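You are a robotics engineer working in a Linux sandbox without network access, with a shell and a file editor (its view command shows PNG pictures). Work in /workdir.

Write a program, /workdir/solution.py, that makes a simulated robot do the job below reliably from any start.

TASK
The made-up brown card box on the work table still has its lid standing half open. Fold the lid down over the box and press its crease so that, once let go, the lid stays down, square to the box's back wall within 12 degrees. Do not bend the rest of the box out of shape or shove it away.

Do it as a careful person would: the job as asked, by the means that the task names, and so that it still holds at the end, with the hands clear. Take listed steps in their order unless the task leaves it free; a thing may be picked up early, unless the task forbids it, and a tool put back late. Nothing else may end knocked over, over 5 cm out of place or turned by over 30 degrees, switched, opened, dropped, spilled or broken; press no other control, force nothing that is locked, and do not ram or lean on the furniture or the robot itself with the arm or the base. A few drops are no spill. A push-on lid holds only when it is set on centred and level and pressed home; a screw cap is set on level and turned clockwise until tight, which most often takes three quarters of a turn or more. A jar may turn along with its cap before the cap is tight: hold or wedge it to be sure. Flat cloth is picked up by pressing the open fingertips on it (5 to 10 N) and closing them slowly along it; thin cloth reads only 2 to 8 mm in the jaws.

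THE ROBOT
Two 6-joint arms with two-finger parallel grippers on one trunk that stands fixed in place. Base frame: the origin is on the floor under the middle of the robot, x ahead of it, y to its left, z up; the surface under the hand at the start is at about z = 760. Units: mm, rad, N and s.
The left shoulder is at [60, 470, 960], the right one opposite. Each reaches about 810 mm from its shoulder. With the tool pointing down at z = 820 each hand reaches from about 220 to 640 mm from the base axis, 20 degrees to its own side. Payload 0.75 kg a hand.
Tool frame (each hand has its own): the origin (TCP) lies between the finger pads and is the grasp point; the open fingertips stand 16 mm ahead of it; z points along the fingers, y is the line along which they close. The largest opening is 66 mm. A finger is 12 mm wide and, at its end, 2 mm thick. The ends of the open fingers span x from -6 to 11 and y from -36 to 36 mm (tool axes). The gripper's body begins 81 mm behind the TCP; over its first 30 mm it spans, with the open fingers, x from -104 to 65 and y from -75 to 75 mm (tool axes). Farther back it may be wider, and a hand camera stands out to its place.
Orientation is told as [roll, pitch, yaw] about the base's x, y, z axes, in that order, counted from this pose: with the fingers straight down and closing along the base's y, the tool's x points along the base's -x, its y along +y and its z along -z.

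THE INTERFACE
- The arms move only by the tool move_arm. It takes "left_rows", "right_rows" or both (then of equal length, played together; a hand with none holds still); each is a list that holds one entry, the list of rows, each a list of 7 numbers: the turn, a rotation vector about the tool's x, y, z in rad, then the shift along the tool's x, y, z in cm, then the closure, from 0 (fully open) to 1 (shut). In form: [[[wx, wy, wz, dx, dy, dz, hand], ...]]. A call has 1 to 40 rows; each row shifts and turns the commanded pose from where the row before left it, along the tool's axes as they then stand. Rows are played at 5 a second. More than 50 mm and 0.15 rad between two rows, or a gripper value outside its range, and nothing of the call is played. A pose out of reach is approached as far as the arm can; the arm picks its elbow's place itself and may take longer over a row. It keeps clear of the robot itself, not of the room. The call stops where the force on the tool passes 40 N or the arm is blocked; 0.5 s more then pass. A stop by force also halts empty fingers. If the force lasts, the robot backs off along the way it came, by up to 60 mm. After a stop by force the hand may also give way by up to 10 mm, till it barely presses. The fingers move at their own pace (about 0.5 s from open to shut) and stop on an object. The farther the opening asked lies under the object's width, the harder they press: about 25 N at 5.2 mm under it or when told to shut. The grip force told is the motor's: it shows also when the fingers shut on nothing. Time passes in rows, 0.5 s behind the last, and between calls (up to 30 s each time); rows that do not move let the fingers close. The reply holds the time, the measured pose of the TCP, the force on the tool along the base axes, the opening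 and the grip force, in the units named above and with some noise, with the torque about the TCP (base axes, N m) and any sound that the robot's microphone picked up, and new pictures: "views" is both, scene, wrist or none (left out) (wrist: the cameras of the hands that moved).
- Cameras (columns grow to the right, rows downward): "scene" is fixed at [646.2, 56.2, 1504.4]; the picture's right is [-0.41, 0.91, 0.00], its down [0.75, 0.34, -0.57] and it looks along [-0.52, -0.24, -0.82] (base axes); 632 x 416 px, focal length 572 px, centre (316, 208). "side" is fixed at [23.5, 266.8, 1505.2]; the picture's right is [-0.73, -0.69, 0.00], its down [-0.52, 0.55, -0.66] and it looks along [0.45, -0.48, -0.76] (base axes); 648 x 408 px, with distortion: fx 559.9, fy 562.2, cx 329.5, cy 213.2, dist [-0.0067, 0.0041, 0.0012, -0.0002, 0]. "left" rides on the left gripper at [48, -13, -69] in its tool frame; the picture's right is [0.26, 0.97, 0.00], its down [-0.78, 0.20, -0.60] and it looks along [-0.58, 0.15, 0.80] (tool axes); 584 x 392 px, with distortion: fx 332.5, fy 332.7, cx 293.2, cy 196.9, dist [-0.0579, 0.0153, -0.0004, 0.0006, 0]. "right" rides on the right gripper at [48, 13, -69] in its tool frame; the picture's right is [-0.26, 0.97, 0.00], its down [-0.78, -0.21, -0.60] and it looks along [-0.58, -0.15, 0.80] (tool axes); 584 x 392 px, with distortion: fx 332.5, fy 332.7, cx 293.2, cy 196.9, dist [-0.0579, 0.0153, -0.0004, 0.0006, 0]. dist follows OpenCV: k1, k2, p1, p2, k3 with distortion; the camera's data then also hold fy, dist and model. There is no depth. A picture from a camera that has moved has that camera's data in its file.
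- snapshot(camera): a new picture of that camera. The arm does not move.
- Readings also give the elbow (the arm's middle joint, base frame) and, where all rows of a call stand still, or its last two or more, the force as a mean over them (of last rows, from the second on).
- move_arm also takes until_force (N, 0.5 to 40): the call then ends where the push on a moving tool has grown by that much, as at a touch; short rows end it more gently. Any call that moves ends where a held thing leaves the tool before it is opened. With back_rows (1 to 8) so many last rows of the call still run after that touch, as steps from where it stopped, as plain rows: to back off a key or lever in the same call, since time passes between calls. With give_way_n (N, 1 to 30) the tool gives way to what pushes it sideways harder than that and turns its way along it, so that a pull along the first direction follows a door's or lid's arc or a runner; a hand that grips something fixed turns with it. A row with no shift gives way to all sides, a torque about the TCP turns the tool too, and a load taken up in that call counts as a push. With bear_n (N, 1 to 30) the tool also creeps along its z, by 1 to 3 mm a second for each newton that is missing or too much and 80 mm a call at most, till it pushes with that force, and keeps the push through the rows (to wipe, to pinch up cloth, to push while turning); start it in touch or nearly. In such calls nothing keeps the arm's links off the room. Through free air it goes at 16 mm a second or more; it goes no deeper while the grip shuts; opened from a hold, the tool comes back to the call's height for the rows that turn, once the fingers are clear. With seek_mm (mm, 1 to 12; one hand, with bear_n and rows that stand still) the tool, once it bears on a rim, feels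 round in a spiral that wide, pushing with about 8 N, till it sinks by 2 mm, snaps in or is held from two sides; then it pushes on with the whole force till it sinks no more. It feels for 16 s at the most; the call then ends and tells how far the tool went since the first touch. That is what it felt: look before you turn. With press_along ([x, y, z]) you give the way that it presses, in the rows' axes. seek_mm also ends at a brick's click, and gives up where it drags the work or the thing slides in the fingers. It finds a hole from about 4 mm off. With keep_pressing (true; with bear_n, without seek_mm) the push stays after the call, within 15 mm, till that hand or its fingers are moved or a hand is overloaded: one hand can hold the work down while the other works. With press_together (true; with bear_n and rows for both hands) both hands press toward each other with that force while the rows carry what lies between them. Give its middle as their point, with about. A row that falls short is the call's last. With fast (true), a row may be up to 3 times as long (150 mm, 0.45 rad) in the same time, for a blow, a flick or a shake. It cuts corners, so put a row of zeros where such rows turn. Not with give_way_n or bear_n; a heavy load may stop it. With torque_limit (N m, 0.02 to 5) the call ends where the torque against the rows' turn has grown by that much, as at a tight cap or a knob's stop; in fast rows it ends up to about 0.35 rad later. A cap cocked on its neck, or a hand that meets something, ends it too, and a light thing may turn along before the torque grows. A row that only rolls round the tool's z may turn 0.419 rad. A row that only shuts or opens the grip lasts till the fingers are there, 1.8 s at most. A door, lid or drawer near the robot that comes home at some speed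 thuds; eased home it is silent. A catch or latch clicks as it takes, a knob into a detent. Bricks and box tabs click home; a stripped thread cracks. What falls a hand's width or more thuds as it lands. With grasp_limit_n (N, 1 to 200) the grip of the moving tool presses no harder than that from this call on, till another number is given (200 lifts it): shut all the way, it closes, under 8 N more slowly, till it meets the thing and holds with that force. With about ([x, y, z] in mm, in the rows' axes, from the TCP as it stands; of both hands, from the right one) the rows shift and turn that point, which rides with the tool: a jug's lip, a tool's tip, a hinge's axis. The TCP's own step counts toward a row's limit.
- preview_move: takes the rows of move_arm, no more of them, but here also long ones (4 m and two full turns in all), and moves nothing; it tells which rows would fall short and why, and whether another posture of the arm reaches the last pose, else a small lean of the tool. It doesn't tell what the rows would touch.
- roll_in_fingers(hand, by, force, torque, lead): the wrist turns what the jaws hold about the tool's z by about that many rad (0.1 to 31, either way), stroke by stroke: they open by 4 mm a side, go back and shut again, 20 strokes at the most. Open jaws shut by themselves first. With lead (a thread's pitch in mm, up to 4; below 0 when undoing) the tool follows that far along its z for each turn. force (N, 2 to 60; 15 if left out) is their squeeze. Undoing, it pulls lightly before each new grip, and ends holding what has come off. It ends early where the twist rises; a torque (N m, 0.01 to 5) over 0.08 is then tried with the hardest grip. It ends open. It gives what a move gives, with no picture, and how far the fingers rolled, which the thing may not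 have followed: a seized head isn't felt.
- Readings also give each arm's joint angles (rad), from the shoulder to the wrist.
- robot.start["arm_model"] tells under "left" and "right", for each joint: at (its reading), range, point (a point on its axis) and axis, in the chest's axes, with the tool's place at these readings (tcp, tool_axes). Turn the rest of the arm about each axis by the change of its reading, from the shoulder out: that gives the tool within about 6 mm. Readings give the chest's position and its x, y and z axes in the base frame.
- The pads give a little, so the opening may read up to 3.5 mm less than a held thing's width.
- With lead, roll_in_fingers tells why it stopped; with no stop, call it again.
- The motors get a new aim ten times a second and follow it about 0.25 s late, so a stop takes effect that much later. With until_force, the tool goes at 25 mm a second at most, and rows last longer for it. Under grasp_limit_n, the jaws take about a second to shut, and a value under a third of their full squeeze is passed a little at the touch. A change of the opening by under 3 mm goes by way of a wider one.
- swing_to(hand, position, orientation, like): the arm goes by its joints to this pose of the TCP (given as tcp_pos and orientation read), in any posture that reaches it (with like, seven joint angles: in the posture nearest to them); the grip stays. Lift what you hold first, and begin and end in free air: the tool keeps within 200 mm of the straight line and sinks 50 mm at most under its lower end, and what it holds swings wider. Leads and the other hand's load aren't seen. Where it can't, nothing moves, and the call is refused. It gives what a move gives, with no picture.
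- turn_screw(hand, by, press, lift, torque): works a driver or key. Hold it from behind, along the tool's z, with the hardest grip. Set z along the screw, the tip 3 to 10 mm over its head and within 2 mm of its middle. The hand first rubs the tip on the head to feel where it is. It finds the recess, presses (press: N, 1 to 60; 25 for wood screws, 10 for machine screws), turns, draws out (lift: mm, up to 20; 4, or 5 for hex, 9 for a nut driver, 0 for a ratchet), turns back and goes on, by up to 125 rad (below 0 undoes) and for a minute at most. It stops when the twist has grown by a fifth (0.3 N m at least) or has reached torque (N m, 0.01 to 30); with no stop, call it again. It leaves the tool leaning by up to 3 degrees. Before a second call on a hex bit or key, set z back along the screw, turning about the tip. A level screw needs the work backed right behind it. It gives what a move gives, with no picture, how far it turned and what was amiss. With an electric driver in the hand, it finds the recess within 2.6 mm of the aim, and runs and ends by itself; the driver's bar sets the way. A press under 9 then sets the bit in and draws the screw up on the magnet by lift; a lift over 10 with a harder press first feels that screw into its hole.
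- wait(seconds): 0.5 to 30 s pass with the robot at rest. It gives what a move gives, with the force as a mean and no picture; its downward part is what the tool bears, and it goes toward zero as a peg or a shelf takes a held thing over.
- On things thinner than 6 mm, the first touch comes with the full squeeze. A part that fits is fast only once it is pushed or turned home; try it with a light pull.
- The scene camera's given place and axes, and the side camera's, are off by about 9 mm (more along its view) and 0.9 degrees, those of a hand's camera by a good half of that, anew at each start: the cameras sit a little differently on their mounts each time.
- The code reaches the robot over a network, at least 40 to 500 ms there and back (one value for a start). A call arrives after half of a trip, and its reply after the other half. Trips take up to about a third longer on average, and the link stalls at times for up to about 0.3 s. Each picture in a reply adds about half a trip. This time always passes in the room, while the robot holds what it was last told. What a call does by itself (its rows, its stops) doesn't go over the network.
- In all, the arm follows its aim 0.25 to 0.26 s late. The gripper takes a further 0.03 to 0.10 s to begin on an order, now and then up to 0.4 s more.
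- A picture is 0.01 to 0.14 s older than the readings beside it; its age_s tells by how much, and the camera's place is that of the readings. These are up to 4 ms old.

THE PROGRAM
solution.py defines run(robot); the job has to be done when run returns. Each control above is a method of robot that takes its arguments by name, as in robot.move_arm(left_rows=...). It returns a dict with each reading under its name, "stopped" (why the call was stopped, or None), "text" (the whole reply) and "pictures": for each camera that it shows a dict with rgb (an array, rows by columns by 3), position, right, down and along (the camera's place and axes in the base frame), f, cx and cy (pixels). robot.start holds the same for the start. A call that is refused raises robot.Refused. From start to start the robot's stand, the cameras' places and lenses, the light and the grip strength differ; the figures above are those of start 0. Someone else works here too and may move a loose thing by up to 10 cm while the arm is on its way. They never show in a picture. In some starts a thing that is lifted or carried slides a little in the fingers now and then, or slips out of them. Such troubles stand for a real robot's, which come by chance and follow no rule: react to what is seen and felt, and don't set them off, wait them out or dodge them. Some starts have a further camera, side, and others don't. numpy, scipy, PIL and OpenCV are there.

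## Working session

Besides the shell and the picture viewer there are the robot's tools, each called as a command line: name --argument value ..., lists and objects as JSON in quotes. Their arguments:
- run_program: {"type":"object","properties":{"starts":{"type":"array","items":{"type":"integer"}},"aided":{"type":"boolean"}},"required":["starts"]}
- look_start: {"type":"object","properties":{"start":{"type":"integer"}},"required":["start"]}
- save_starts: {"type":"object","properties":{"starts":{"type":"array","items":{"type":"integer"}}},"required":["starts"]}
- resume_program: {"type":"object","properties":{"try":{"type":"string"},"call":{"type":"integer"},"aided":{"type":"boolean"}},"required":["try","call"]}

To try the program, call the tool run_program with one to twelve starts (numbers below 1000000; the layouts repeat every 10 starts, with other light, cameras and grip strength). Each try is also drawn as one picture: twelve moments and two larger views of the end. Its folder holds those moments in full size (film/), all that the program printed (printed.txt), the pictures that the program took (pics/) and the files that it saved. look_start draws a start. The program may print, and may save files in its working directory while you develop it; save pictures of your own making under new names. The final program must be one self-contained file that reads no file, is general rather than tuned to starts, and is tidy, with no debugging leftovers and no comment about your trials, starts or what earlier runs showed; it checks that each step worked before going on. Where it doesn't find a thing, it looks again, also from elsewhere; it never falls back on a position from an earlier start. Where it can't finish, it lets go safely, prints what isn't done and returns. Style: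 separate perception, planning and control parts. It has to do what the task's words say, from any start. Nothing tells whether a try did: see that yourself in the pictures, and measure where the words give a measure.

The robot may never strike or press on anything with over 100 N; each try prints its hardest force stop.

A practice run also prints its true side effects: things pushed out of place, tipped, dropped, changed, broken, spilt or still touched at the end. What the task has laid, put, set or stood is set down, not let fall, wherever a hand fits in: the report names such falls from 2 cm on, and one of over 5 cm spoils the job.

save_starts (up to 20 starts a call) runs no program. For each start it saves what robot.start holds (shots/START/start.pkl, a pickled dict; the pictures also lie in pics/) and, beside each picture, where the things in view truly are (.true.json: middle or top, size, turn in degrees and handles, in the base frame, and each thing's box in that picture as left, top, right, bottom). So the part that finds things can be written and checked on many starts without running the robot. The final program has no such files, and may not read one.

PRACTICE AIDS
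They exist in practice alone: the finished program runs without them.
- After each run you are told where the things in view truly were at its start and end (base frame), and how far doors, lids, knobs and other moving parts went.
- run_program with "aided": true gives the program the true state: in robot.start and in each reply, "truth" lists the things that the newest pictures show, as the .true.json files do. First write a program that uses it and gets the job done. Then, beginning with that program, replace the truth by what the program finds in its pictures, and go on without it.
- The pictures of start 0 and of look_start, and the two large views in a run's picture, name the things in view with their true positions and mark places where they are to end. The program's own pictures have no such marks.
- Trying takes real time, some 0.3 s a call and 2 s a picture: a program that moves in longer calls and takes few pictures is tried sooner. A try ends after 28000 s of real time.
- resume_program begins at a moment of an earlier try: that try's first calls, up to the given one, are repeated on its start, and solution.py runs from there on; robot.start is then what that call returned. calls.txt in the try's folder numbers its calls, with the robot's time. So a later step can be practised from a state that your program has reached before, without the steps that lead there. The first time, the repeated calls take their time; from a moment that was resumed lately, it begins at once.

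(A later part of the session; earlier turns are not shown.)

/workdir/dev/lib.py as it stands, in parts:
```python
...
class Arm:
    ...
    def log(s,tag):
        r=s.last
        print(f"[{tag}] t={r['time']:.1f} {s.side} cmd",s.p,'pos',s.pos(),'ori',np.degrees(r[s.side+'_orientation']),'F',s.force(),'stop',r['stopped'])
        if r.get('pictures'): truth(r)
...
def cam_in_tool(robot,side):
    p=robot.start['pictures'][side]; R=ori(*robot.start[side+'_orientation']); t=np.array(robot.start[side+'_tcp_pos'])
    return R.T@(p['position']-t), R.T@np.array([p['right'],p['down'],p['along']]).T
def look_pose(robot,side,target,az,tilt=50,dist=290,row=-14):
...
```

```bash
cd /workdir; d=$(ls -d runs/* | tail -1); cat $d/printed.txt | sed "s/'left lid flap': 77.0,\?//; s/'right lid flap': 77.0,\?//; s/'left side wall': 90.0,\?//;s/'right side wall': 90.0,\?//"| cut -c1-330; ls $d $d/pics
```

```text
       {'lid': 39.1,   'lid lip': 79.4,   'back wall': 94.9, 'front wall': 91.2} pivot [389.0, -50.0, 843.0] [0.0, -1.0, 0.0] lip [308.0, -50.0, 927.0] base [339.0, -50.0, 760.0]
[park] t=1.7 left cmd [ 300.  300. 1050.] pos [ 302.6  296.6 1046.6] ori [-0.3  0.3  0.1] F [10.7 -8.3  3.4] stop None
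[look] t=4.9 right cmd [ 255.8 -170.5  967.7] pos [ 257.6 -170.3  963.8] ori [ -7.8 -25.4  71.3] F [ 8.6 12.2  1.2] stop None
       {'lid': 39.1,  'lid lip': 79.4,  'front wall': 91.2, 'back wall': 94.9,  } pivot [389.0, -50.0, 843.0] [0.0, -1.0, 0.0] lip [308.0, -50.0, 927.0] base [339.0, -50.0, 760.0]
[via] t=7.7 right cmd [ 260. -100. 1020.] pos [ 257.3 -102.2 1021.8] ori [-0.2 -0.8  0.6] F [ -8.1 -14.6  -6.6] stop None
[front] t=9.2 right cmd [ 250.  -50. 1020.] pos [ 248.9  -53.  1023.5] ori [-0.1 -0.6  0. ] F [ -7.6 -18.8  -7.1] stop None
       {'lid': 39.1, 'lid lip': 79.4,   'front wall': 91.2,   'back wall': 94.9} pivot [389.0, -50.0, 843.0] [0.0, -1.0, 0.0] lip [308.0, -50.0, 927.0] base [339.0, -50.0, 760.0]
[over] t=10.5 right cmd [ 340.  -50. 1000.] pos [ 336.9  -51.1 1001.4] ori [-0.1 -0.6  0. ] F [-12.9 -19.9  -8.9] stop None
[near] t=12.6 right cmd [340. -50. 950.] pos [339.6 -49.2 956.4] ori [ 0.3 -0.8  0.1] F [1.3 4.3 6.8] stop None
       {'lid': 39.1, 'lid lip': 79.4,   'back wall': 94.9, 'front wall': 91.2,  } pivot [389.0, -50.0, 843.0] [0.0, -1.0, 0.0] lip [308.0, -50.0, 927.0] base [339.0, -50.0, 760.0]
[down] t=16.5 right cmd [340. -50. 875.] pos [341.2 -49.3 882.7] ori [ 0.4 -0.8  0.1] F [1.4 3.5 6.3] stop None
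[step] t=17.6 right cmd [340. -50. 871.] pos [341.5 -48.6 876.7] ori [ 0.2 -0.7  0.1] F [-0.5 -0.4  5.2] stop None
[step] t=18.6 right cmd [340. -50. 867.] pos [341.9 -48.1 873.8] ori [ 0.3 -0.8  0.1] F [1.4 2.3 6.1] stop None
[step] t=19.6 right cmd [340. -50. 863.] pos [341.6 -48.6 870. ] ori [ 0.3 -0.8  0.1] F [2.2 4.9 6.4] stop None
[step] t=20.8 right cmd [340. -50. 859.] pos [342.2 -48.2 866.6] ori [ 0.4 -0.8  0.1] F [1.8 3.6 6.9] stop None
[step] t=21.9 right cmd [340. -50. 855.] pos [341.8 -48.8 861.9] ori [ 0.3 -0.8  0.1] F [0.6 2.4 6.1] stop None
[step] t=22.9 right cmd [340. -50. 851.] pos [342.4 -48.1 860.5] ori [ 0.5 -0.9  0.1] F [2.1 3.1 8.8] stop None
[step] t=23.9 right cmd [340. -50. 847.] pos [343.2 -47.4 860.2] ori [ 0.8 -1.1  0.2] F [ 3.6  5.8 13.6] stop None
       {'lid': 85.4, 'back wall': 95.3, 'lid lip': 79.1, 'front wall': 91.5,    } pivot [389.0, -49.0, 843.0] [0.0, -1.0, 0.0] lip [273.0, -49.0, 842.0] base None
[lift] t=26.2 right cmd [345.5 -41.8 907.7] pos [345.7 -43.7 890.8] ori [ 3.6 -2.9  0.1] F [ 6.   9.8 -5.6] stop None
       {'lid': 82.4, 'back wall': 95.7, 'lid lip': 79.0, 'front wall': 91.3,    } pivot [389.0, -49.0, 843.0] [0.0, -1.0, 0.0] lip [273.0, -49.0, 847.0] base None
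[over] t=27.5 right cmd [378.  -50.  920.2] pos [376.2 -49.7 922.7] ori [ 0.1 -0.4  0.1] F [-14.  -19.   -3.7] stop None
[hover] t=30.0 right cmd [378.  -50.  872.2] pos [379.  -47.1 881. ] ori [ 0.4 -0.6  0.1] F [1.5 4.  6.7] stop None
       {'lid': 82.4, 'back wall': 95.7,    'lid lip': 79.0, 'front wall': 91.3, } pivot [389.0, -49.0, 843.0] [0.0, -1.0, 0.0] lip [273.0, -49.0, 847.0] base None
[touch] t=32.2 right cmd [378.  -50.  851.4] pos [380.1 -47.2 860.7] ori [ 0.6 -0.7  0.1] F [3.3 6.3 8.8] stop None
       {'lid': 85.4, 'back wall': 95.2,    'front wall': 91.5,  'lid lip': 79.0} pivot [390.0, -49.0, 843.0] [0.0, -1.0, 0.0] lip [273.0, -49.0, 842.0] base None
[press] t=36.9 right cmd [376.1 -52.4 837.4] pos [380.4 -46.2 860. ] ori [ 0.8 -0.6  0.3] F [-1.9 -2.3 16.6] stop None
       {'lid': 84.8, 'back wall': 95.8,   'front wall': 90.8,   'lid lip': 79.0} pivot [389.0, -48.0, 843.0] [0.0, -1.0, 0.0] lip [273.0, -48.0, 842.0] base None
[lift] t=38.9 right cmd [382.5 -44.1 897.1] pos [382.1 -44.7 878.4] ori [ 2.2 -1.9  0.1] F [ 8.9 12.5 -5.1] stop None
       {'lid': 82.6, 'back wall': 95.7,     'lid lip': 79.0, 'front wall': 91.1} pivot [390.0, -48.0, 843.0] [0.0, -1.0, 0.0] lip [274.0, -48.0, 847.0] base None
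[over] t=40.4 right cmd [378.  -90.  920.2] pos [377.8 -88.3 906.8] ori [-1.   0.6  0. ] F [13.6 18.8 -1.9] stop None
[hover] t=42.8 right cmd [378.  -90.  872.2] pos [378.8 -88.1 879. ] ori [ 0.4 -0.5  0. ] F [0.8 0.9 5.3] stop None
       {'lid': 82.6,  'back wall': 95.7,  'lid lip': 79.0, 'front wall': 91.1,  } pivot [390.0, -48.0, 843.0] [0.0, -1.0, 0.0] lip [274.0, -48.0, 847.0] base None
[touch] t=45.0 right cmd [378.  -90.  853.4] pos [379.8 -87.1 861.4] ori [ 0.5 -0.6  0. ] F [3.2 3.8 6.5] stop None
       {'lid': 82.6, 'back wall': 95.7,   'front wall': 91.1, 'lid lip': 79.0,  } pivot [390.0, -48.0, 843.0] [0.0, -1.0, 0.0] lip [274.0, -48.0, 847.0] base None
[press] t=49.7 right cmd [375.9 -92.5 839.4] pos [380.  -86.9 859.8] ori [ 0.6 -0.6  0. ] F [-8.2 -8.6 14.3] stop None
       {'lid': 84.8, 'back wall': 95.8,   'front wall': 91.0, 'lid lip': 79.0,  } pivot [390.0, -47.0, 843.0] [0.0, -1.0, 0.0] lip [274.0, -48.0, 842.0] base None
[lift] t=51.7 right cmd [382.9 -84.1 899.2] pos [381.8 -85.8 882.1] ori [ 2.3 -2.2  0. ] F [ 5.7  5.7 -6.4] stop None
       {'lid': 82.7,  'back wall': 95.7,  'lid lip': 79.0, 'front wall': 91.4,  } pivot [390.0, -47.0, 843.0] [0.0, -1.0, 0.0] lip [274.0, -47.0, 847.0] base None
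[over] t=53.6 right cmd [378.  -10.  920.2] pos [380.  -11.1 921.9] ori [-0.1 -0.2  0. ] F [-17.1 -24.9  -4.6] stop None
[hover] t=56.1 right cmd [378.  -10.  872.2] pos [380.5  -8.9 878.7] ori [ 0.3 -0.4  0. ] F [3.5 4.5 5.8] stop None
       {'lid': 82.7, 'back wall': 95.7,   'lid lip': 79.0, 'front wall': 91.4,  } pivot [390.0, -47.0, 843.0] [0.0, -1.0, 0.0] lip [274.0, -47.0, 847.0] base None
[touch] t=58.3 right cmd [378.  -10.  853.7] pos [380.4  -8.3 861. ] ori [ 0.3 -0.4  0. ] F [3.9 4.8 6.8] stop None
       {'lid': 84.3, 'back wall': 95.7,   'front wall': 91.4, 'lid lip': 79.0,  } pivot [390.0, -47.0, 843.0] [0.0, -1.0, 0.0] lip [274.0, -47.0, 843.0] base None
[press] t=63.4 right cmd [375.6 -13.4 833.8] pos [381.1  -7.  859.9] ori [ 0.6 -0.6  0. ] F [-11.5 -17.7  15.1] stop None
       {'lid': 84.7, 'back wall': 95.9,   'front wall': 91.1, 'lid lip': 79.0,  } pivot [391.0, -46.0, 843.0] [0.0, -1.0, 0.0] lip [274.0, -46.0, 842.0] base None
[lift] t=65.6 right cmd [381.9  -4.4 899.5] pos [382.9  -6.  880.1] ori [ 1.9 -1.7  0. ] F [16.6 24.6 -1.5] stop None
       {'lid': 82.6, 'back wall': 95.7,   'lid lip': 79.0, 'front wall': 91.3,  } pivot [391.0, -46.0, 843.0] [0.0, -1.0, 0.0] lip [274.0, -47.0, 847.0] base None
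[via] t=67.1 right cmd [ 300.  -80. 1000.] pos [303.  -75.7 989.3] ori [-0.9  0.1 -0.2] F [12.1 17.1  2.7] stop None
[look] t=70.2 right cmd [ 255.8 -170.5  967.7] pos [ 257.3 -168.8  963.3] ori [ -7.9 -25.5  71.8] F [ 6.4 13.2  1.6] stop None
       {'lid': 82.6,   'lid lip': 79.0, 'front wall': 91.3, 'back wall': 95.7,  } pivot [391.0, -46.0, 843.0] [0.0, -1.0, 0.0] lip [274.0, -47.0, 847.0] base None
runs/005_start2:
calls.txt
data.pkl
film
film.png
pics
printed.txt
solution.py

runs/005_start2/pics:
000_left.json
000_left.png
000_right.json
000_right.png
000_scene.json
000_scene.png
000_side.json
000_side.png
002_right.json
002_right.png
002_scene.json
002_scene.png
004_right.json
004_right.png
007_right.json
007_right.png
007_scene.json
007_scene.png
018_right.json
018_right.png
019_scene.json
019_scene.png
020_scene.json
020_scene.png
022_right.json
022_right.png
022_scene.json
022_scene.png
023_scene.json
023_scene.png
024_right.json
024_right.png
024_scene.json
024_scene.png
025_scene.json
025_scene.png
027_right.json
027_right.png
027_scene.json
027_scene.png
028_scene.json
028_scene.png
029_right.json
029_right.png
029_scene.json
029_scene.png
030_scene.json
030_scene.png
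032_right.json
032_right.png
032_scene.json
032_scene.png
033_scene.json
033_scene.png
034_right.json
034_right.png
034_scene.json
034_scene.png
035_scene.json
035_scene.png
037_right.json
037_right.png
037_scene.json
037_scene.png
```

```bash
cd /workdir; cat > dev/tile.py <<'E'
import sys,cv2,numpy as np
out=sys.argv[1]; n=int(sys.argv[2]); ims=[]
for f in sys.argv[3:]:
    im=cv2.resize(cv2.imread(f),(584,392)); cv2.putText(im,f[-34:],(5,20),0,0.55,(0,255,255),2); ims.append(im)
while len(ims)%n: ims.append(np.zeros_like(ims[0]))
cv2.imwrite(out,np.vstack([np.hstack(ims[i:i+n]) for i in range(0,len(ims),n)]))
E
python3 dev/tile.py dev/t.png 3 runs/005_start2/pics/{002,004,007,018,022,024,027,032,037}_right.png
```

```text
(no output)
```

View /workdir/dev/t.png

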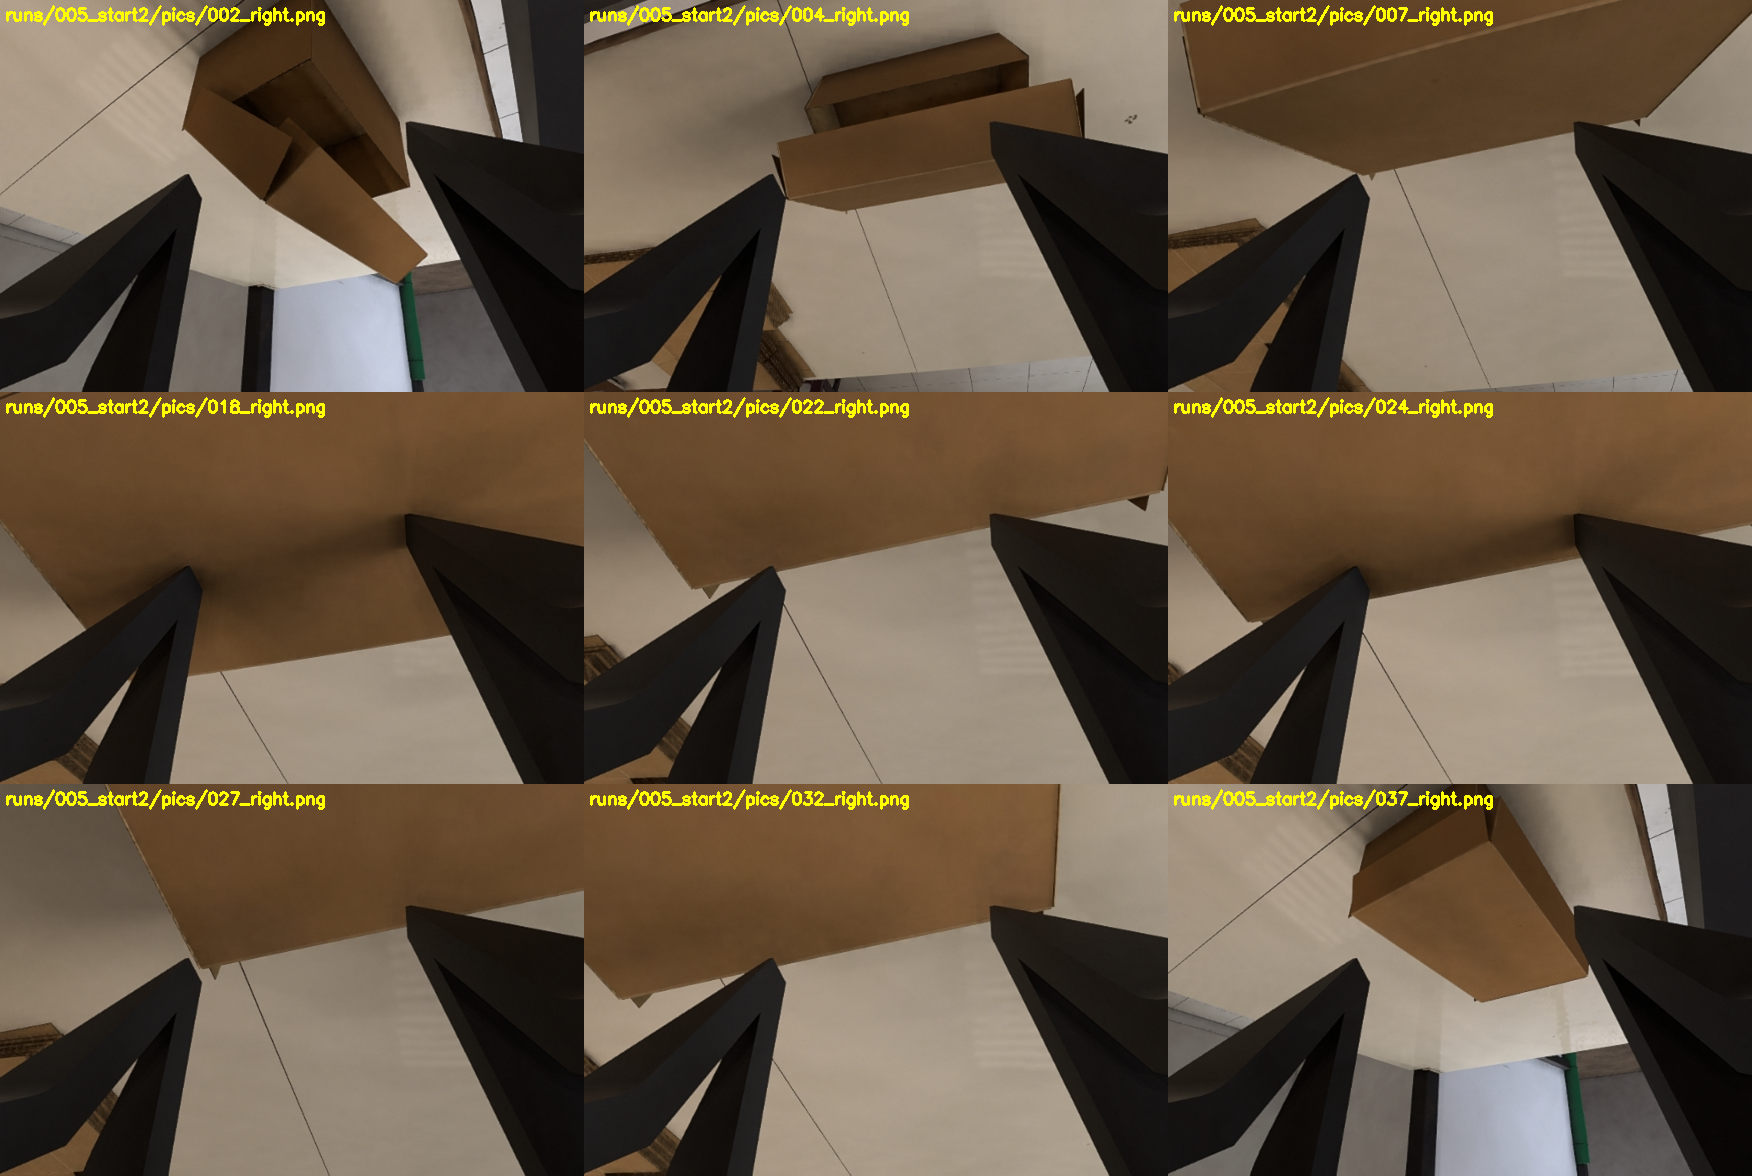

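```bash
cd /workdir; cat > dev/chroma.py <<'E'
import pickle,sys,numpy as np,cv2
def feat(rgb):
    g=cv2.GaussianBlur(rgb.astype(np.float32),(0,0),0.8)
    return np.log((g[...,0]+8)/(g[...,2]+8))
rows=[]
for s in map(int,sys.argv[1:]):
    st=pickle.load(open(f'shots/{s}/start.pkl','rb')); r=[]
    for c in ['scene','side','left','right']:
        f=feat(st['pictures'][c]['rgb'])
        im=cv2.applyColorMap(np.clip((f+0.2)/1.6*255,0,255).astype(np.uint8),cv2.COLORMAP_TURBO)
        r.append(cv2.resize(im,(450,296)))
    rows.append(np.hstack(r))
bar=cv2.applyColorMap(np.tile(np.linspace(0,255,1800).astype(np.uint8),(30,1)),cv2.COLORMAP_TURBO)
for v in np.arange(0,1.4,.2): cv2.putText(bar,'|%.1f'%v,(int((v+.2)/1.6*1800),22),0,0.7,(0,0,0),2)
cv2.imwrite('dev/t.png',np.vstack(rows+[bar]))
E
python3 dev/chroma.py 0 1 3 6 7 8
```

```text
(no output)
```

View /workdir/dev/t.png

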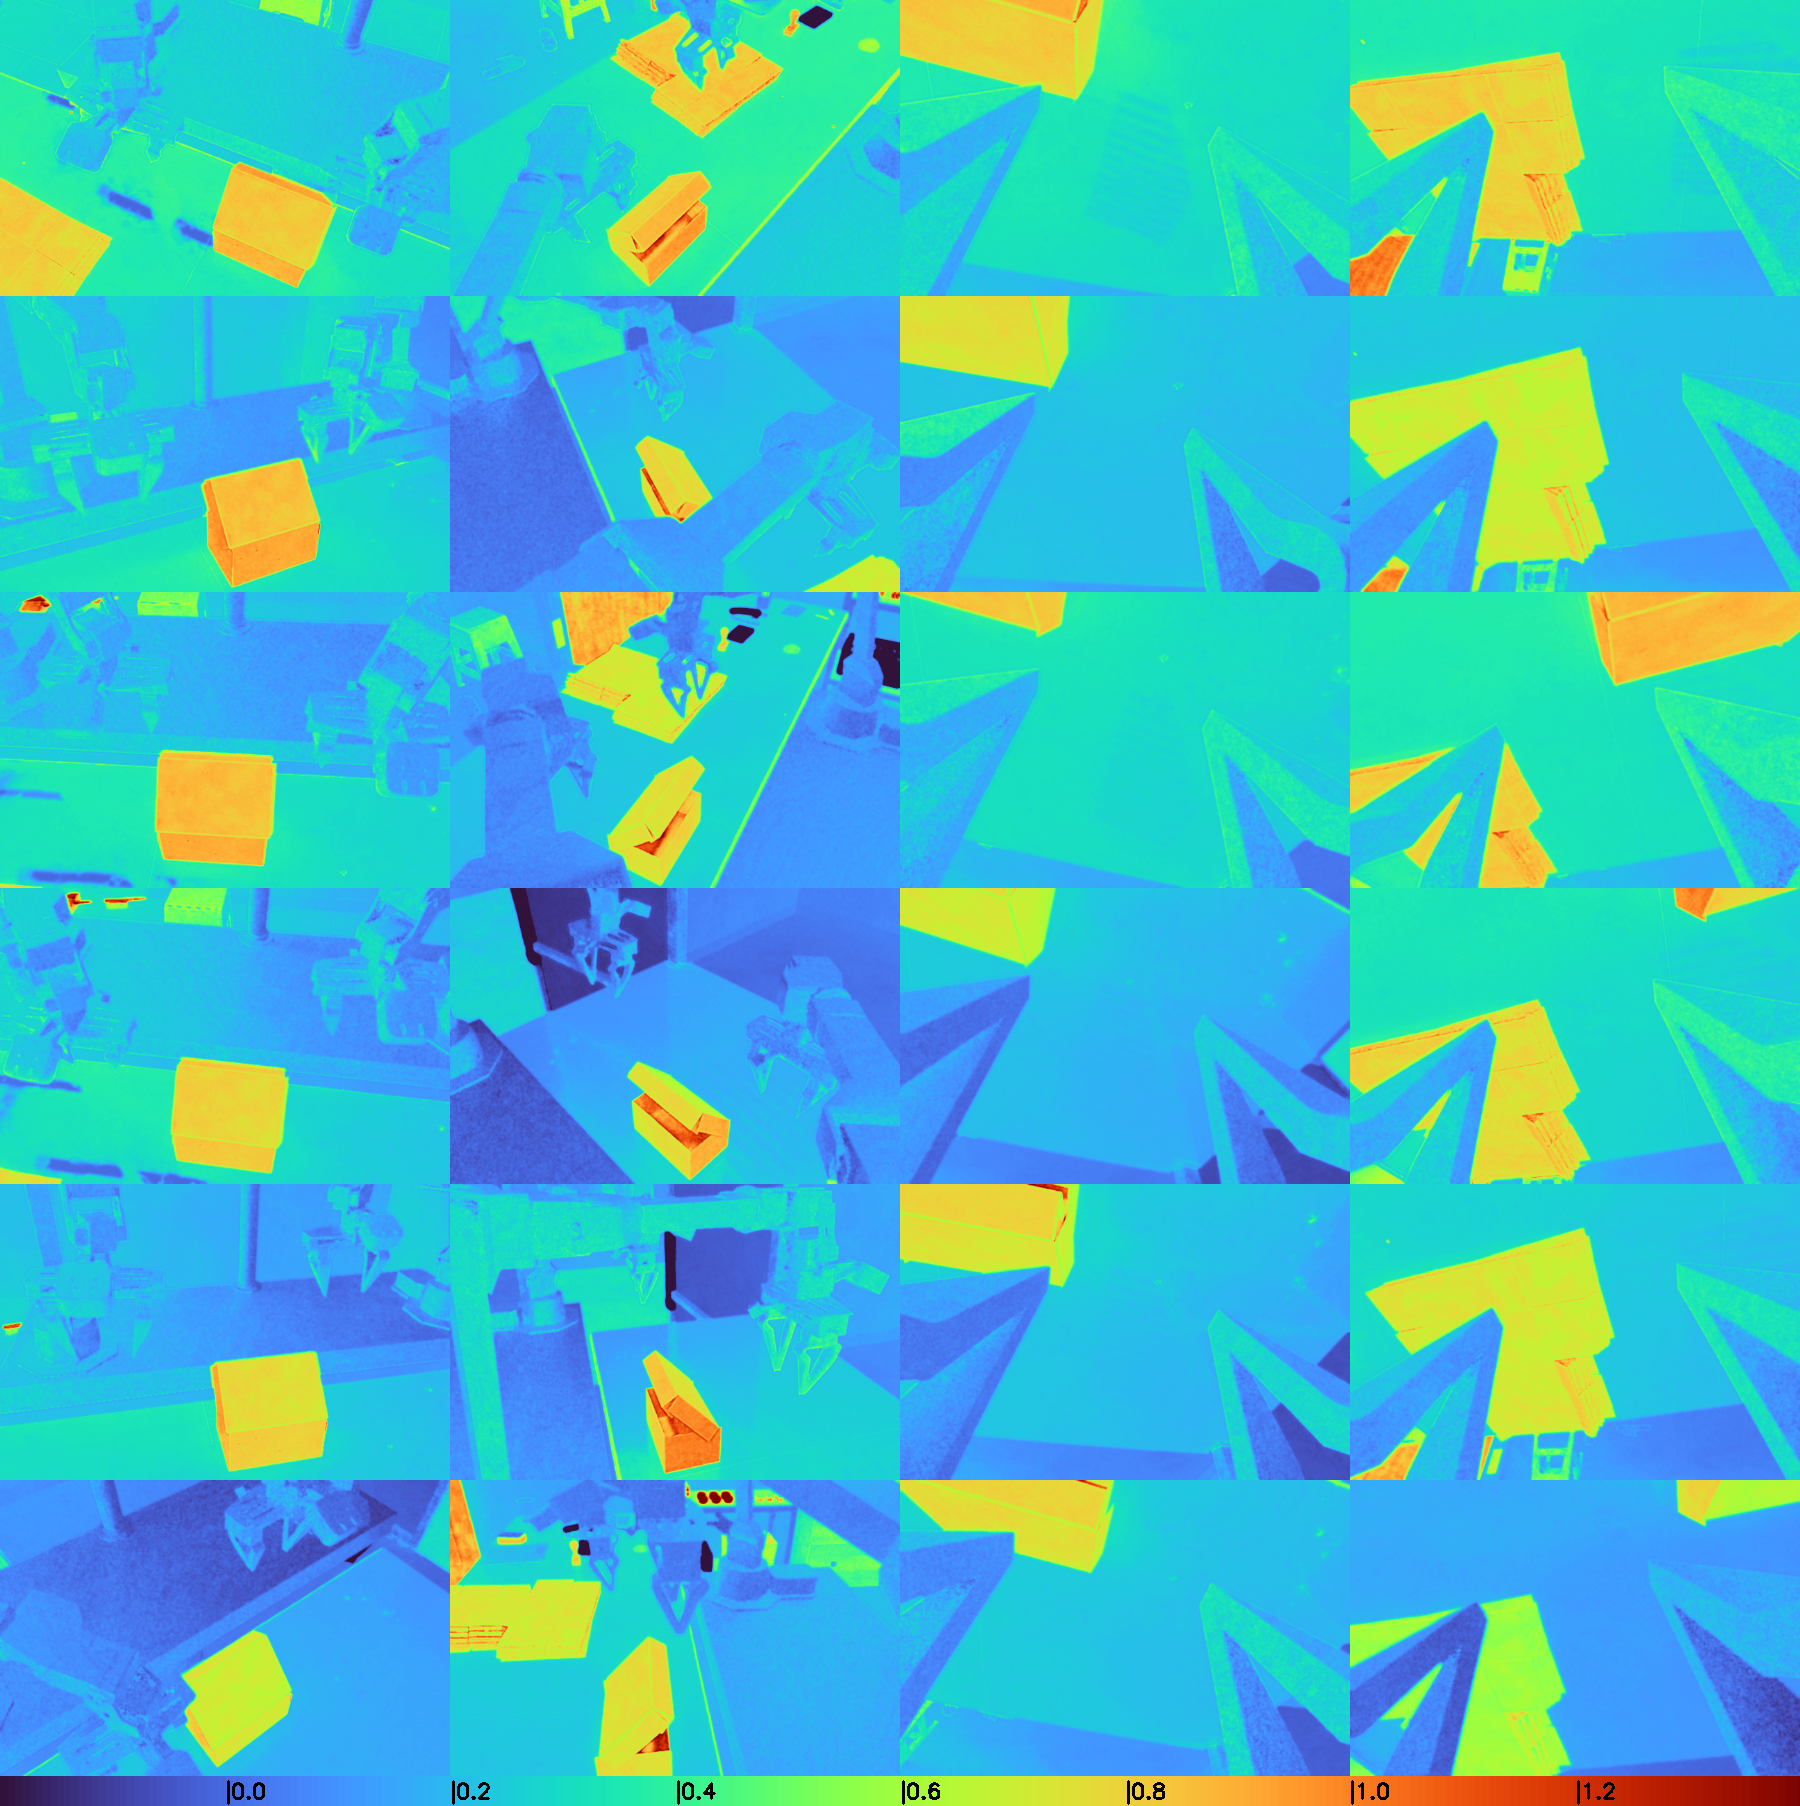

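save_starts --starts '[20,21,22,23,24,25,26,27,28,29,30,31,32,33,34,35,36,37,38,39]'

```text
shots/20: start.pkl, pics/000_scene.true.json, pics/000_right.true.json, pics/000_left.true.json, pics/000_side.true.json
shots/21: start.pkl, pics/000_scene.true.json, pics/000_right.true.json, pics/000_left.true.json, pics/000_side.true.json
shots/22: start.pkl, pics/000_scene.true.json, pics/000_right.true.json, pics/000_left.true.json, pics/000_side.true.json
shots/23: start.pkl, pics/000_scene.true.json, pics/000_right.true.json, pics/000_left.true.json, pics/000_side.true.json
shots/24: start.pkl, pics/000_scene.true.json, pics/000_right.true.json, pics/000_left.true.json, pics/000_side.true.json
shots/25: start.pkl, pics/000_scene.true.json, pics/000_right.true.json, pics/000_left.true.json, pics/000_side.true.json
shots/26: start.pkl, pics/000_scene.true.json, pics/000_right.true.json, pics/000_left.true.json, pics/000_side.true.json
shots/27: start.pkl, pics/000_scene.true.json, pics/000_right.true.json, pics/000_left.true.json, pics/000_side.true.json
shots/28: start.pkl, pics/000_scene.true.json, pics/000_right.true.json, pics/000_left.true.json, pics/000_side.true.json
shots/29: start.pkl, pics/000_scene.true.json, pics/000_right.true.json, pics/000_left.true.json, pics/000_side.true.json
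shots/30: start.pkl, pics/000_scene.true.json, pics/000_right.true.json, pics/000_left.true.json, pics/000_side.true.json
shots/31: start.pkl, pics/000_scene.true.json, pics/000_right.true.json, pics/000_left.true.json, pics/000_side.true.json
shots/32: start.pkl, pics/000_scene.true.json, pics/000_right.true.json, pics/000_left.true.json, pics/000_side.true.json
shots/33: start.pkl, pics/000_scene.true.json, pics/000_right.true.json, pics/000_left.true.json, pics/000_side.true.json
shots/34: start.pkl, pics/000_scene.true.json, pics/000_right.true.json, pics/000_left.true.json, pics/000_side.true.json
shots/35: start.pkl, pics/000_scene.true.json, pics/000_right.true.json, pics/000_left.true.json, pics/000_side.true.json
shots/36: start.pkl, pics/000_scene.true.json, pics/000_right.true.json, pics/000_left.true.json, pics/000_side.true.json
shots/37: start.pkl, pics/000_scene.true.json, pics/000_right.true.json, pics/000_left.true.json, pics/000_side.true.json
shots/38: start.pkl, pics/000_scene.true.json, pics/000_right.true.json, pics/000_left.true.json, pics/000_side.true.json
shots/39: start.pkl, pics/000_scene.true.json, pics/000_right.true.json, pics/000_left.true.json, pics/000_side.true.json
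```

```bash
cd /workdir; cat > dev/per0.py <<'E'
from dataclasses import dataclass, replace
import cv2
import numpy as np
from scipy.optimize import least_squares
from scipy.spatial.transform import Rotation

TABLE_Z = 760.0
UP = np.array([0.0, 0.0, 1.0])
DIM=dict(D=57.0,W=86.5,H=82.0,HB=83.3,L=116.7,LW=89.0,LIP=36.0,LIPW=87.5,FL=32.0,F0=1.0,F1=1.0,BW=85.5,SD=56.5)
LIP_FOLD, FLAP_FOLD = np.radians(79), np.radians(77)

def turn(rotvec): return cv2.Rodrigues(np.asarray(rotvec,float))[0]

@dataclass(frozen=True)
class Box:
    x: float
    y: float
    yaw: float
    fold: float
    lean: float = np.radians(5)
    def vector(self): return np.array([self.x,self.y,self.yaw,self.fold,self.lean])
    def panels(self):
        d=DIM
        back=np.array([np.cos(self.yaw),np.sin(self.yaw),0.0]); side=np.cross(UP,back)
        def way(a): return UP*np.cos(a)-back*np.sin(a)
        def strip(a,b,h): return [a-side*h,a+side*h,b+side*h,b-side*h]
        mid=np.array([self.x,self.y,TABLE_Z])
        front,rear=mid-back*d['D'],mid+back*d['D']
        hinge=rear+way(self.lean)*d['HB']; a=self.lean+self.fold
        nose=hinge+way(a)*d['L']
        q=[strip(front,rear,d['W']),strip(front,front+way(-0.02)*d['H'],d['W']),strip(rear,hinge,d['BW']),strip(hinge,nose,d['LW']),strip(nose,nose+way(a+LIP_FOLD)*d['LIP'],d['LIPW'])]
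        for s in (side,-side):
            f,r=mid-back*d['SD']+s*d['W'],mid+back*d['SD']+s*d['W']
            q.append([f,r,r+UP*d['H'],f+UP*d['H']])
            h,n=hinge+s*d['LW']+way(a)*d['F0'],nose+s*d['LW']-way(a)*d['F1']
            drop=d['FL']*(s*np.cos(FLAP_FOLD)+way(a+np.pi/2)*np.sin(FLAP_FOLD))
            q.append([h,n,n+drop,h+drop])
        return np.array(q)

class View:
    def __init__(self,picture,tcp=None):
        self.rgb=picture['rgb'].astype(np.float32)
        self.size=self.rgb.shape[1::-1]
        self.position=np.array(picture['position'],float)
        self.axes=np.array([picture['right'],picture['down'],picture['along']],float).T
        self.K=np.array([[picture['f'],0,picture['cx']],[0,picture.get('fy',picture['f']),picture['cy']],[0,0,1.0]])
        self.dist=np.array(picture.get('dist',np.zeros(5)),float)
        self.on_hand=tcp is not None
        self.pivot=np.array(tcp,float) if self.on_hand else self.position
        self.spread=np.array([6,6,6,.06,.06,.06] if self.on_hand else [6,6,6,.012,.012,.012])
        self.error=np.zeros(6)
        soft=cv2.GaussianBlur(self.rgb,(0,0),0.8)
        tint=np.log((soft[...,0]+8)/(soft[...,2]+8)); light=soft.mean(2)
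        pale=tint<np.percentile(tint,15)+0.35
        table=pale&(light>=np.percentile(light[pale],80))
        self.card=tint>np.median(tint[table])+0.28
        self.dark=~self.card&(light<0.4*np.median(light[table]))
    def camera(self,error=None):
        error=self.error if error is None else error
        R=turn(error[3:])
        return self.pivot+error[:3]+R@(self.position-self.pivot),R@self.axes
    def project(self,points,error=None):
        p,A=self.camera(error)
        c=(points-p)@A
        n=np.clip(c[...,:2]/np.maximum(c[...,2:],1.0),-4,4)
        x,y=n[...,0],n[...,1]; r2=np.minimum(x*x+y*y,2.0)
        k1,k2,p1,p2,k3=self.dist
        g=1+r2*(k1+r2*(k2+r2*k3))
        n=np.stack([x*g+2*p1*x*y+p2*(r2+2*x*x),y*g+p1*(r2+2*y*y)+2*p2*x*y],-1)
        return n*np.diag(self.K)[:2]+self.K[:2,2]
    def on_plane(self,pixel,z):
        p,A=self.camera()
        n=cv2.undistortPoints(np.array(pixel,float).reshape(1,1,2),self.K,self.dist).ravel()
        ray=A@[*n,1.0]
        return p+ray*(z-p[2])/min(ray[2],-1e-3)

SHARES=(np.arange(24)+0.5)/24
def edge_points(panels,shift=0.0):
    a=panels.reshape(-1,1,3); b=np.roll(panels,-1,1).reshape(-1,1,3)
    return (a+(b-a)*(SHARES[:,None]+shift)).reshape(-1,3)

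def silhouette(view,box,scale=1.0):
    w,h=view.size
    mask=np.zeros((int(h*scale),int(w*scale)),np.uint8)
    for poly in view.project(edge_points(box.panels())).reshape(-1,4*len(SHARES),2):
        cv2.fillPoly(mask,[np.round(poly*scale*16).astype(np.int32)],1,shift=4)
    return mask

def sample(image,pixels):
    p=pixels.astype(np.float32)
    return cv2.remap(image,p[...,0],p[...,1],cv2.INTER_LINEAR,borderMode=cv2.BORDER_REPLICATE)

def hits(panels,eye,points):
    """(points, panels): how far along the line eye->point each panel is met; inf where it is not"""
    o=panels[:,0]; e1=panels[:,1]-o; e2=panels[:,3]-o; n=np.cross(e1,e2)
    rays=points-eye
    den=rays@n.T
    t=((o-eye)*n).sum(1)/np.where(abs(den)<1e-9,1e-9,den)
    at=eye-o+t[...,None]*rays[:,None]
    a=(at*e1).sum(2)/(e1*e1).sum(1); b=(at*e2).sum(2)/(e2*e2).sum(1)
    return np.where((t>0)&(a>0)&(a<1)&(b>0)&(b<1),t,np.inf)

def outline(view,box):
    panels=box.panels(); eye=view.camera()[0]
    pts=edge_points(panels); step=edge_points(panels,1/len(SHARES))-pts
    px=view.project(pts); along=view.project(pts+step)-px
    length=np.linalg.norm(along,axis=1)+1e-9
    across=np.cross(step,pts-eye); across*=(0.8/(np.linalg.norm(across,axis=1)+1e-9))[:,None]
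    a=np.isfinite(hits(panels,eye,pts+across)).any(1); b=np.isfinite(hits(panels,eye,pts-across)).any(1)
    normal=np.stack([along[:,1],-along[:,0]],1)/length[:,None]
    out=np.where(a[:,None],-across,across)
    normal*=np.sign(((view.project(pts+out)-px)*normal).sum(1))[:,None]
    ids=np.flatnonzero(~(a&b))
    return ids,px[ids],normal[ids],length[ids]

def match_outline(view,box,reach):
    ids,px,normal,length=outline(view,box)
    inside=((px>3)&(px<np.array(view.size)-4)).all(1)
    total=length.sum()
    ids,px,normal,length=ids[inside],px[inside],normal[inside],length[inside]
    if not len(ids): return ids,px,normal,length,0,total
    t=np.arange(-reach-3,reach+3.01,0.5)
    line=px[:,None]+normal[:,None]*t[:,None]
    card=sample(view.card.astype(np.float32),line); rgb=sample(view.rgb,line)
    leaves=card[:,:-10]-card[:,10:]
    slope=np.linalg.norm(rgb[:,4:-6]-rgb[:,6:-4],axis=2); t=t[5:-5]
    ok=leaves>0.6
    if view.on_hand:
        ok&=sample(view.dark.astype(np.float32),line)[:,10:]<0.5
    score=ok*slope*np.exp(-0.5*(t/reach)**2)
    k=np.clip(score.argmax(1),1,len(t)-2); i=np.arange(len(k))
    l,m,r=slope[i,k-1],slope[i,k],slope[i,k+1]
    off=t[k]+0.5*np.clip(0.5*(r-l)/np.maximum(2*m-l-r,1e-3),-1,1)
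    g=score.max(1)>0
    return ids[g],(px+normal*off[:,None])[g],normal[g],length[g],length.sum(),total

def fit(views,box,reaches=(16,10,6,4,3,3),spread=(1e3,1e3,10,1,0.03)):
    prior=box.vector(); prior[4]=np.radians(5.3)
    for reach in reaches:
        M=[match_outline(v,box,reach) for v in views]
        soft=max(reach/4,0.7)
        def res(p):
            pts=edge_points(Box(*p[:5]).panels()); out=[(p[:5]-prior)/spread]
            for v,e,(ids,target,normal,length,_,_) in zip(views,p[5:].reshape(-1,6),M):
                d=((v.project(pts[ids],e)-target)*normal).sum(1)/soft
                out+=[e/v.spread,np.sign(d)*np.sqrt(np.log1p(d*d)*length/6)]
            return np.concatenate(out)
        p=least_squares(res,np.concatenate([box.vector()]+[v.error for v in views]),x_scale=np.r_[5,5,.05,.05,.02,np.concatenate([v.spread for v in views])],max_nfev=12).x
        box=Box(*p[:5])
        for v,e in zip(views,p[5:].reshape(-1,6)): v.error=e
    pts=edge_points(box.panels()); sup=[]
    for v in views:
        ids,target,normal,length,seen,total=match_outline(v,box,3)
        d=((v.project(pts[ids])-target)*normal).sum(1)
        sup.append((length[abs(d)<1.8].sum()/max(seen,1),seen/total,np.sqrt(np.mean(d*d)) if len(d) else 9))
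    return box,sup

def guesses(view,folds=(25,40,60,83),keep=4):
    s=0.25
    small=lambda m: cv2.resize(m.astype(np.float32),None,fx=s,fy=s,interpolation=cv2.INTER_AREA)
    card,dark=small(view.card),small(view.dark)
    n,_,stats,centres=cv2.connectedComponentsWithStats(cv2.morphologyEx(view.card.astype(np.uint8),cv2.MORPH_OPEN,np.ones((5,5))))
    found=[]; pad=20
    card_p=np.pad(card,pad); plain_p=np.pad(1-card-dark,pad)
    for st,c in zip(stats[1:],centres[1:]):
        at=view.on_plane(c,TABLE_Z+70)
        if st[4]<800 or not(100<at[0]<750 and abs(at[1])<550): continue
        for yaw in np.radians(np.arange(-180,180,15)):
            for fold in np.radians(folds):
                box=Box(at[0],at[1],yaw,fold)
                m=silhouette(view,box,s)
                if m.sum()<30: continue
                m=m[:card.shape[0],:card.shape[1]]
                ring=cv2.dilate(m,np.ones((7,7)))-m
                sc=(cv2.matchTemplate(card_p,m.astype(np.float32)-1.5*ring,cv2.TM_CCORR)-cv2.matchTemplate(plain_p,m.astype(np.float32),cv2.TM_CCORR))/m.sum()
                _,best,_,loc=cv2.minMaxLoc(sc)
                p=view.on_plane(c+(np.array(loc)-pad)/s,TABLE_Z+70)
                found.append((best,Box(p[0],p[1],yaw,fold)))
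    found.sort(key=lambda f:-f[0]); out=[]
    for sc,b in found:
        if all(np.hypot(b.x-o.x,b.y-o.y)>80 or np.cos(b.yaw-o.yaw)<0.8 for _,o in out): out.append((sc,b))
    return out[:keep]

def draw(view,box,z=2):
    im=cv2.resize(view.rgb.astype(np.uint8)[:,:,::-1].copy(),None,fx=z,fy=z,interpolation=cv2.INTER_CUBIC)
    P=box.panels(); pts=edge_points(P); eye=view.camera()[0]
    vis=(hits(P,eye,pts).min(1)>1-2/np.linalg.norm(pts-eye,axis=1))
    for p in view.project(pts[vis]): cv2.circle(im,tuple(np.round(((p+.5)*z-.5)*16).astype(int)),14,(255,128,0),-1,cv2.LINE_AA,4)
    ids,target,*_=match_outline(view,box,3)
    for p in target: cv2.circle(im,tuple(np.round(((p+.5)*z-.5)*16).astype(int)),14,(0,255,0),-1,cv2.LINE_AA,4)
    return im
def show(b): return '(%.1f %.1f yaw %.1f fold %.1f lean %.1f)'%(b.x,b.y,*np.degrees([b.yaw,b.fold,b.lean]))
E
cat > dev/t0.py <<'E'
import sys,pickle,json,glob,time; sys.path.insert(0,'dev')
from per0 import *
np.set_printoptions(precision=2,suppress=True,linewidth=200)
for s in range(0,14):
    st=pickle.load(open(f'shots/{s}/start.pkl','rb'))
    y=[t for f in glob.glob(f'shots/{s}/pics/*.true.json') for t in json.load(open(f))['things'] if t['name']=='kraft box lid'][0]['pivot'][1]
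    for c in ('scene','side'):
        t0=time.time(); v=View(st['pictures'][c]); out=[]
        for sc,g in guesses(v):
            v.error=np.zeros(6); b,sup=fit([v],g); out.append((sup[0][0]*sup[0][1],sc,b,sup[0]))
        out.sort(key=lambda o:-o[0])
        print(s,c,y,'%.1fs'%(time.time()-t0),*['\n     %.2f %.2f %s %s'%(o[0],o[1],show(o[2]),np.array(o[3])) for o in out[:2]])
E
python3 dev/t0.py
```

```text
Traceback (most recent call last):
  File "/workdir/dev/t0.py", line 9, in <module>
    for sc,g in guesses(v):
                ~~~~~~~^^^
  File "/workdir/dev/per0.py", line 175, in guesses
    sc=(cv2.matchTemplate(card_p,m.astype(np.float32)-1.5*ring,cv2.TM_CCORR)-cv2.matchTemplate(plain_p,m.astype(np.float32),cv2.TM_CCORR))/m.sum()
        ~~~~~~~~~~~~~~~~~^^^^^^^^^^^^^^^^^^^^^^^^^^^^^^^^^^^^^^^^^^^^^^^^^^^
cv2.error: OpenCV(4.12.0) /io/opencv/modules/imgproc/src/templmatch.cpp:1168: error: (-215:Assertion failed) (depth == CV_8U || depth == CV_32F) && type == _templ.type() && _img.dims() <= 2 in function 'matchTemplate'
```

```bash
cd /workdir; sed -i 's/m.astype(np.float32)-1.5\*ring/(m-1.5*ring).astype(np.float32)/' dev/per0.py; python3 dev/t0.py
```

```text
0 scene 0.0 3.5s 
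     0.95 0.90 (328.7 0.6 yaw -0.6 fold 39.0 lean 4.5) [0.95 1.   1.01] 
     0.51 0.83 (535.4 -349.5 yaw -183.8 fold 6.9 lean 4.6) [0.76 0.67 1.1 ]
0 side 0.0 3.2s 
     0.98 0.80 (338.0 -3.6 yaw 0.1 fold 39.4 lean 4.3) [0.98 1.   0.42] 
     0.84 0.58 (337.6 -19.4 yaw -179.6 fold 96.9 lean 4.0) [0.84 1.   1.27]
1 scene -100.0 3.8s 
     0.98 0.89 (324.0 -94.1 yaw -0.6 fold 38.8 lean 4.4) [0.98 1.   0.6 ] 
     0.74 0.84 (324.7 -92.6 yaw -180.5 fold 20.7 lean 3.9) [0.74 1.   0.8 ]
1 side -100.0 3.9s 
     0.58 0.63 (331.1 -116.0 yaw 0.3 fold 38.7 lean 4.8) [0.58 1.   0.34] 
     0.48 0.54 (338.8 -17.9 yaw 179.7 fold 97.2 lean 6.8) [0.48 1.   1.94]
2 scene -50.0 2.7s 
     0.99 0.81 (354.3 -34.4 yaw -0.1 fold 39.6 lean 4.3) [0.99 1.   0.36] 
     0.84 0.58 (355.6 -19.6 yaw -180.2 fold 99.1 lean 4.2) [0.84 1.   1.31]
2 side -50.0 3.8s 
     0.80 0.93 (328.7 -47.7 yaw 0.1 fold 39.2 lean 4.3) [0.97 0.83 0.36] 
     0.56 0.75 (329.4 -44.8 yaw 180.2 fold 13.2 lean 4.9) [0.65 0.86 0.81]
3 scene 0.0 5.4s 
     0.98 0.95 (332.0 13.1 yaw -0.6 fold 35.1 lean 4.7) [0.98 1.   0.79] 
     0.57 0.73 (294.8 35.9 yaw -91.7 fold 87.5 lean 1.9) [0.57 1.   1.52]
3 side 0.0 3.2s 
     0.90 0.80 (345.2 4.1 yaw 0.9 fold 39.6 lean 4.3) [0.91 0.99 0.65] 
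     0.79 0.40 (347.0 -2.5 yaw 180.8 fold 94.8 lean 2.1) [0.8  0.99 1.2 ]
4 scene -100.0 3.0s 
     0.98 0.92 (353.4 -103.3 yaw -0.2 fold 39.0 lean 5.1) [0.98 1.   0.72] 
     0.75 0.72 (351.2 -101.4 yaw 179.9 fold 15.7 lean 4.1) [0.75 1.   0.92]
4 side -100.0 3.3s 
     0.76 0.85 (343.6 -105.3 yaw 0.5 fold 39.0 lean 4.7) [0.86 0.89 0.68] 
     0.25 0.73 (343.2 -78.7 yaw -138.9 fold 65.5 lean 2.1) [0.25 1.   2.04]
5 scene -50.0 3.0s 
     0.99 0.88 (340.9 -50.1 yaw 0.7 fold 38.2 lean 6.7) [0.99 1.   0.61] 
     0.73 0.77 (341.2 -47.4 yaw -179.3 fold 14.5 lean 4.9) [0.73 1.   1.36]
5 side -50.0 3.7s 
     0.82 0.93 (327.8 -54.0 yaw -0.3 fold 39.0 lean 4.9) [0.96 0.85 0.47] 
     0.56 0.71 (327.3 -55.4 yaw -180.3 fold 11.2 lean 5.5) [0.64 0.88 0.95]
6 scene 0.0 4.7s 
     0.98 0.92 (338.8 -3.7 yaw -0.8 fold 39.0 lean 4.6) [0.98 1.   0.82] 
     0.57 0.69 (289.4 18.3 yaw -91.5 fold 87.9 lean 2.4) [0.57 1.   1.53]
6 side 0.0 3.2s 
     0.99 0.86 (335.0 4.1 yaw -0.1 fold 39.4 lean 4.2) [0.99 1.   0.33] 
     0.87 0.64 (349.9 6.9 yaw -179.8 fold 97.7 lean 3.8) [0.87 1.   1.35]
7 scene -100.0 4.5s 
     0.99 0.87 (326.9 -98.6 yaw -0.1 fold 39.1 lean 4.6) [0.99 1.   0.38] 
     0.73 0.85 (327.1 -98.4 yaw -180.0 fold 20.6 lean 4.8) [0.73 1.   1.02]
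7 side -100.0 4.0s 
     0.99 0.82 (338.4 -104.7 yaw -0.0 fold 39.4 lean 4.5) [0.99 1.   0.3 ] 
     0.84 0.60 (341.3 -90.5 yaw -179.9 fold 100.5 lean 2.4) [0.84 1.   0.98]
8 scene -50.0 4.3s 
     0.83 0.86 (322.1 -41.3 yaw -0.2 fold 38.2 lean 5.8) [0.83 1.   0.61] 
     0.56 0.64 (331.0 -47.1 yaw -180.2 fold 84.6 lean 2.2) [0.56 1.   0.85]
8 side -50.0 5.3s 
     0.63 0.92 (336.2 -38.5 yaw -0.0 fold 39.6 lean 4.7) [0.95 0.66 0.49] 
     0.52 0.65 (537.1 -356.2 yaw 89.0 fold 55.8 lean 4.9) [0.52 1.   1.59]
9 scene 0.0 3.0s 
     0.94 0.95 (336.0 1.0 yaw -0.3 fold 37.9 lean 4.8) [0.94 1.   0.73] 
     0.54 0.71 (294.0 -24.1 yaw 90.4 fold 83.0 lean 7.1) [0.54 1.   1.16]
9 side 0.0 2.5s 
     0.90 0.87 (332.3 -9.9 yaw 0.2 fold 39.2 lean 4.2) [0.99 0.91 0.43] 
     0.76 0.66 (346.2 -6.5 yaw -179.7 fold 95.7 lean 3.4) [0.85 0.89 1.41]
10 scene 0.0 3.2s 
     0.85 0.84 (331.2 0.7 yaw 0.5 fold 38.8 lean 4.5) [0.85 1.   0.57] 
     0.61 0.69 (338.4 -4.3 yaw -179.6 fold 84.2 lean 3.0) [0.61 1.   1.34]
10 side 0.0 4.1s 
     0.97 0.84 (338.0 3.1 yaw 0.4 fold 39.4 lean 4.1) [0.97 1.   0.58] 
     0.84 0.59 (343.5 -11.4 yaw -179.4 fold 96.3 lean 3.2) [0.84 1.   1.23]
11 scene -100.0 2.7s 
     0.84 0.92 (349.6 -108.1 yaw -0.3 fold 38.6 lean 5.9) [0.98 0.86 0.6 ] 
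     0.40 0.68 (289.2 -133.5 yaw -90.9 fold 96.7 lean 6.1) [0.47 0.86 1.45]
11 side -100.0 3.1s 
     0.94 0.78 (333.2 -105.3 yaw 0.0 fold 39.3 lean 4.3) [0.98 0.96 0.38] 
     0.84 0.49 (347.8 -98.9 yaw -180.1 fold 93.1 lean 4.1) [0.88 0.96 1.17]
12 scene -50.0 3.4s 
     0.95 0.72 (355.0 -45.1 yaw 0.5 fold 39.9 lean 4.7) [0.98 0.97 0.45] 
     0.83 0.57 (365.4 -58.1 yaw -179.3 fold 101.0 lean 3.6) [0.86 0.96 1.23]
12 side -50.0 2.7s 
     0.99 0.93 (342.5 -47.7 yaw -0.6 fold 38.8 lean 4.6) [0.99 1.   0.39] 
     0.64 0.72 (297.0 -68.9 yaw -181.8 fold 33.9 lean 3.8) [0.64 1.   0.99]
13 scene 0.0 3.8s 
     0.97 0.94 (319.1 3.8 yaw -0.3 fold 38.9 lean 4.0) [0.97 1.   0.85] 
     0.67 0.78 (319.6 1.2 yaw -180.7 fold 17.0 lean 5.2) [0.67 1.   1.76]
13 side 0.0 2.7s 
     0.94 0.84 (333.7 5.6 yaw 0.6 fold 39.5 lean 4.3) [0.98 0.96 0.38] 
     0.82 0.43 (332.6 17.6 yaw -179.6 fold 94.9 lean 3.1) [0.86 0.95 1.25]
```

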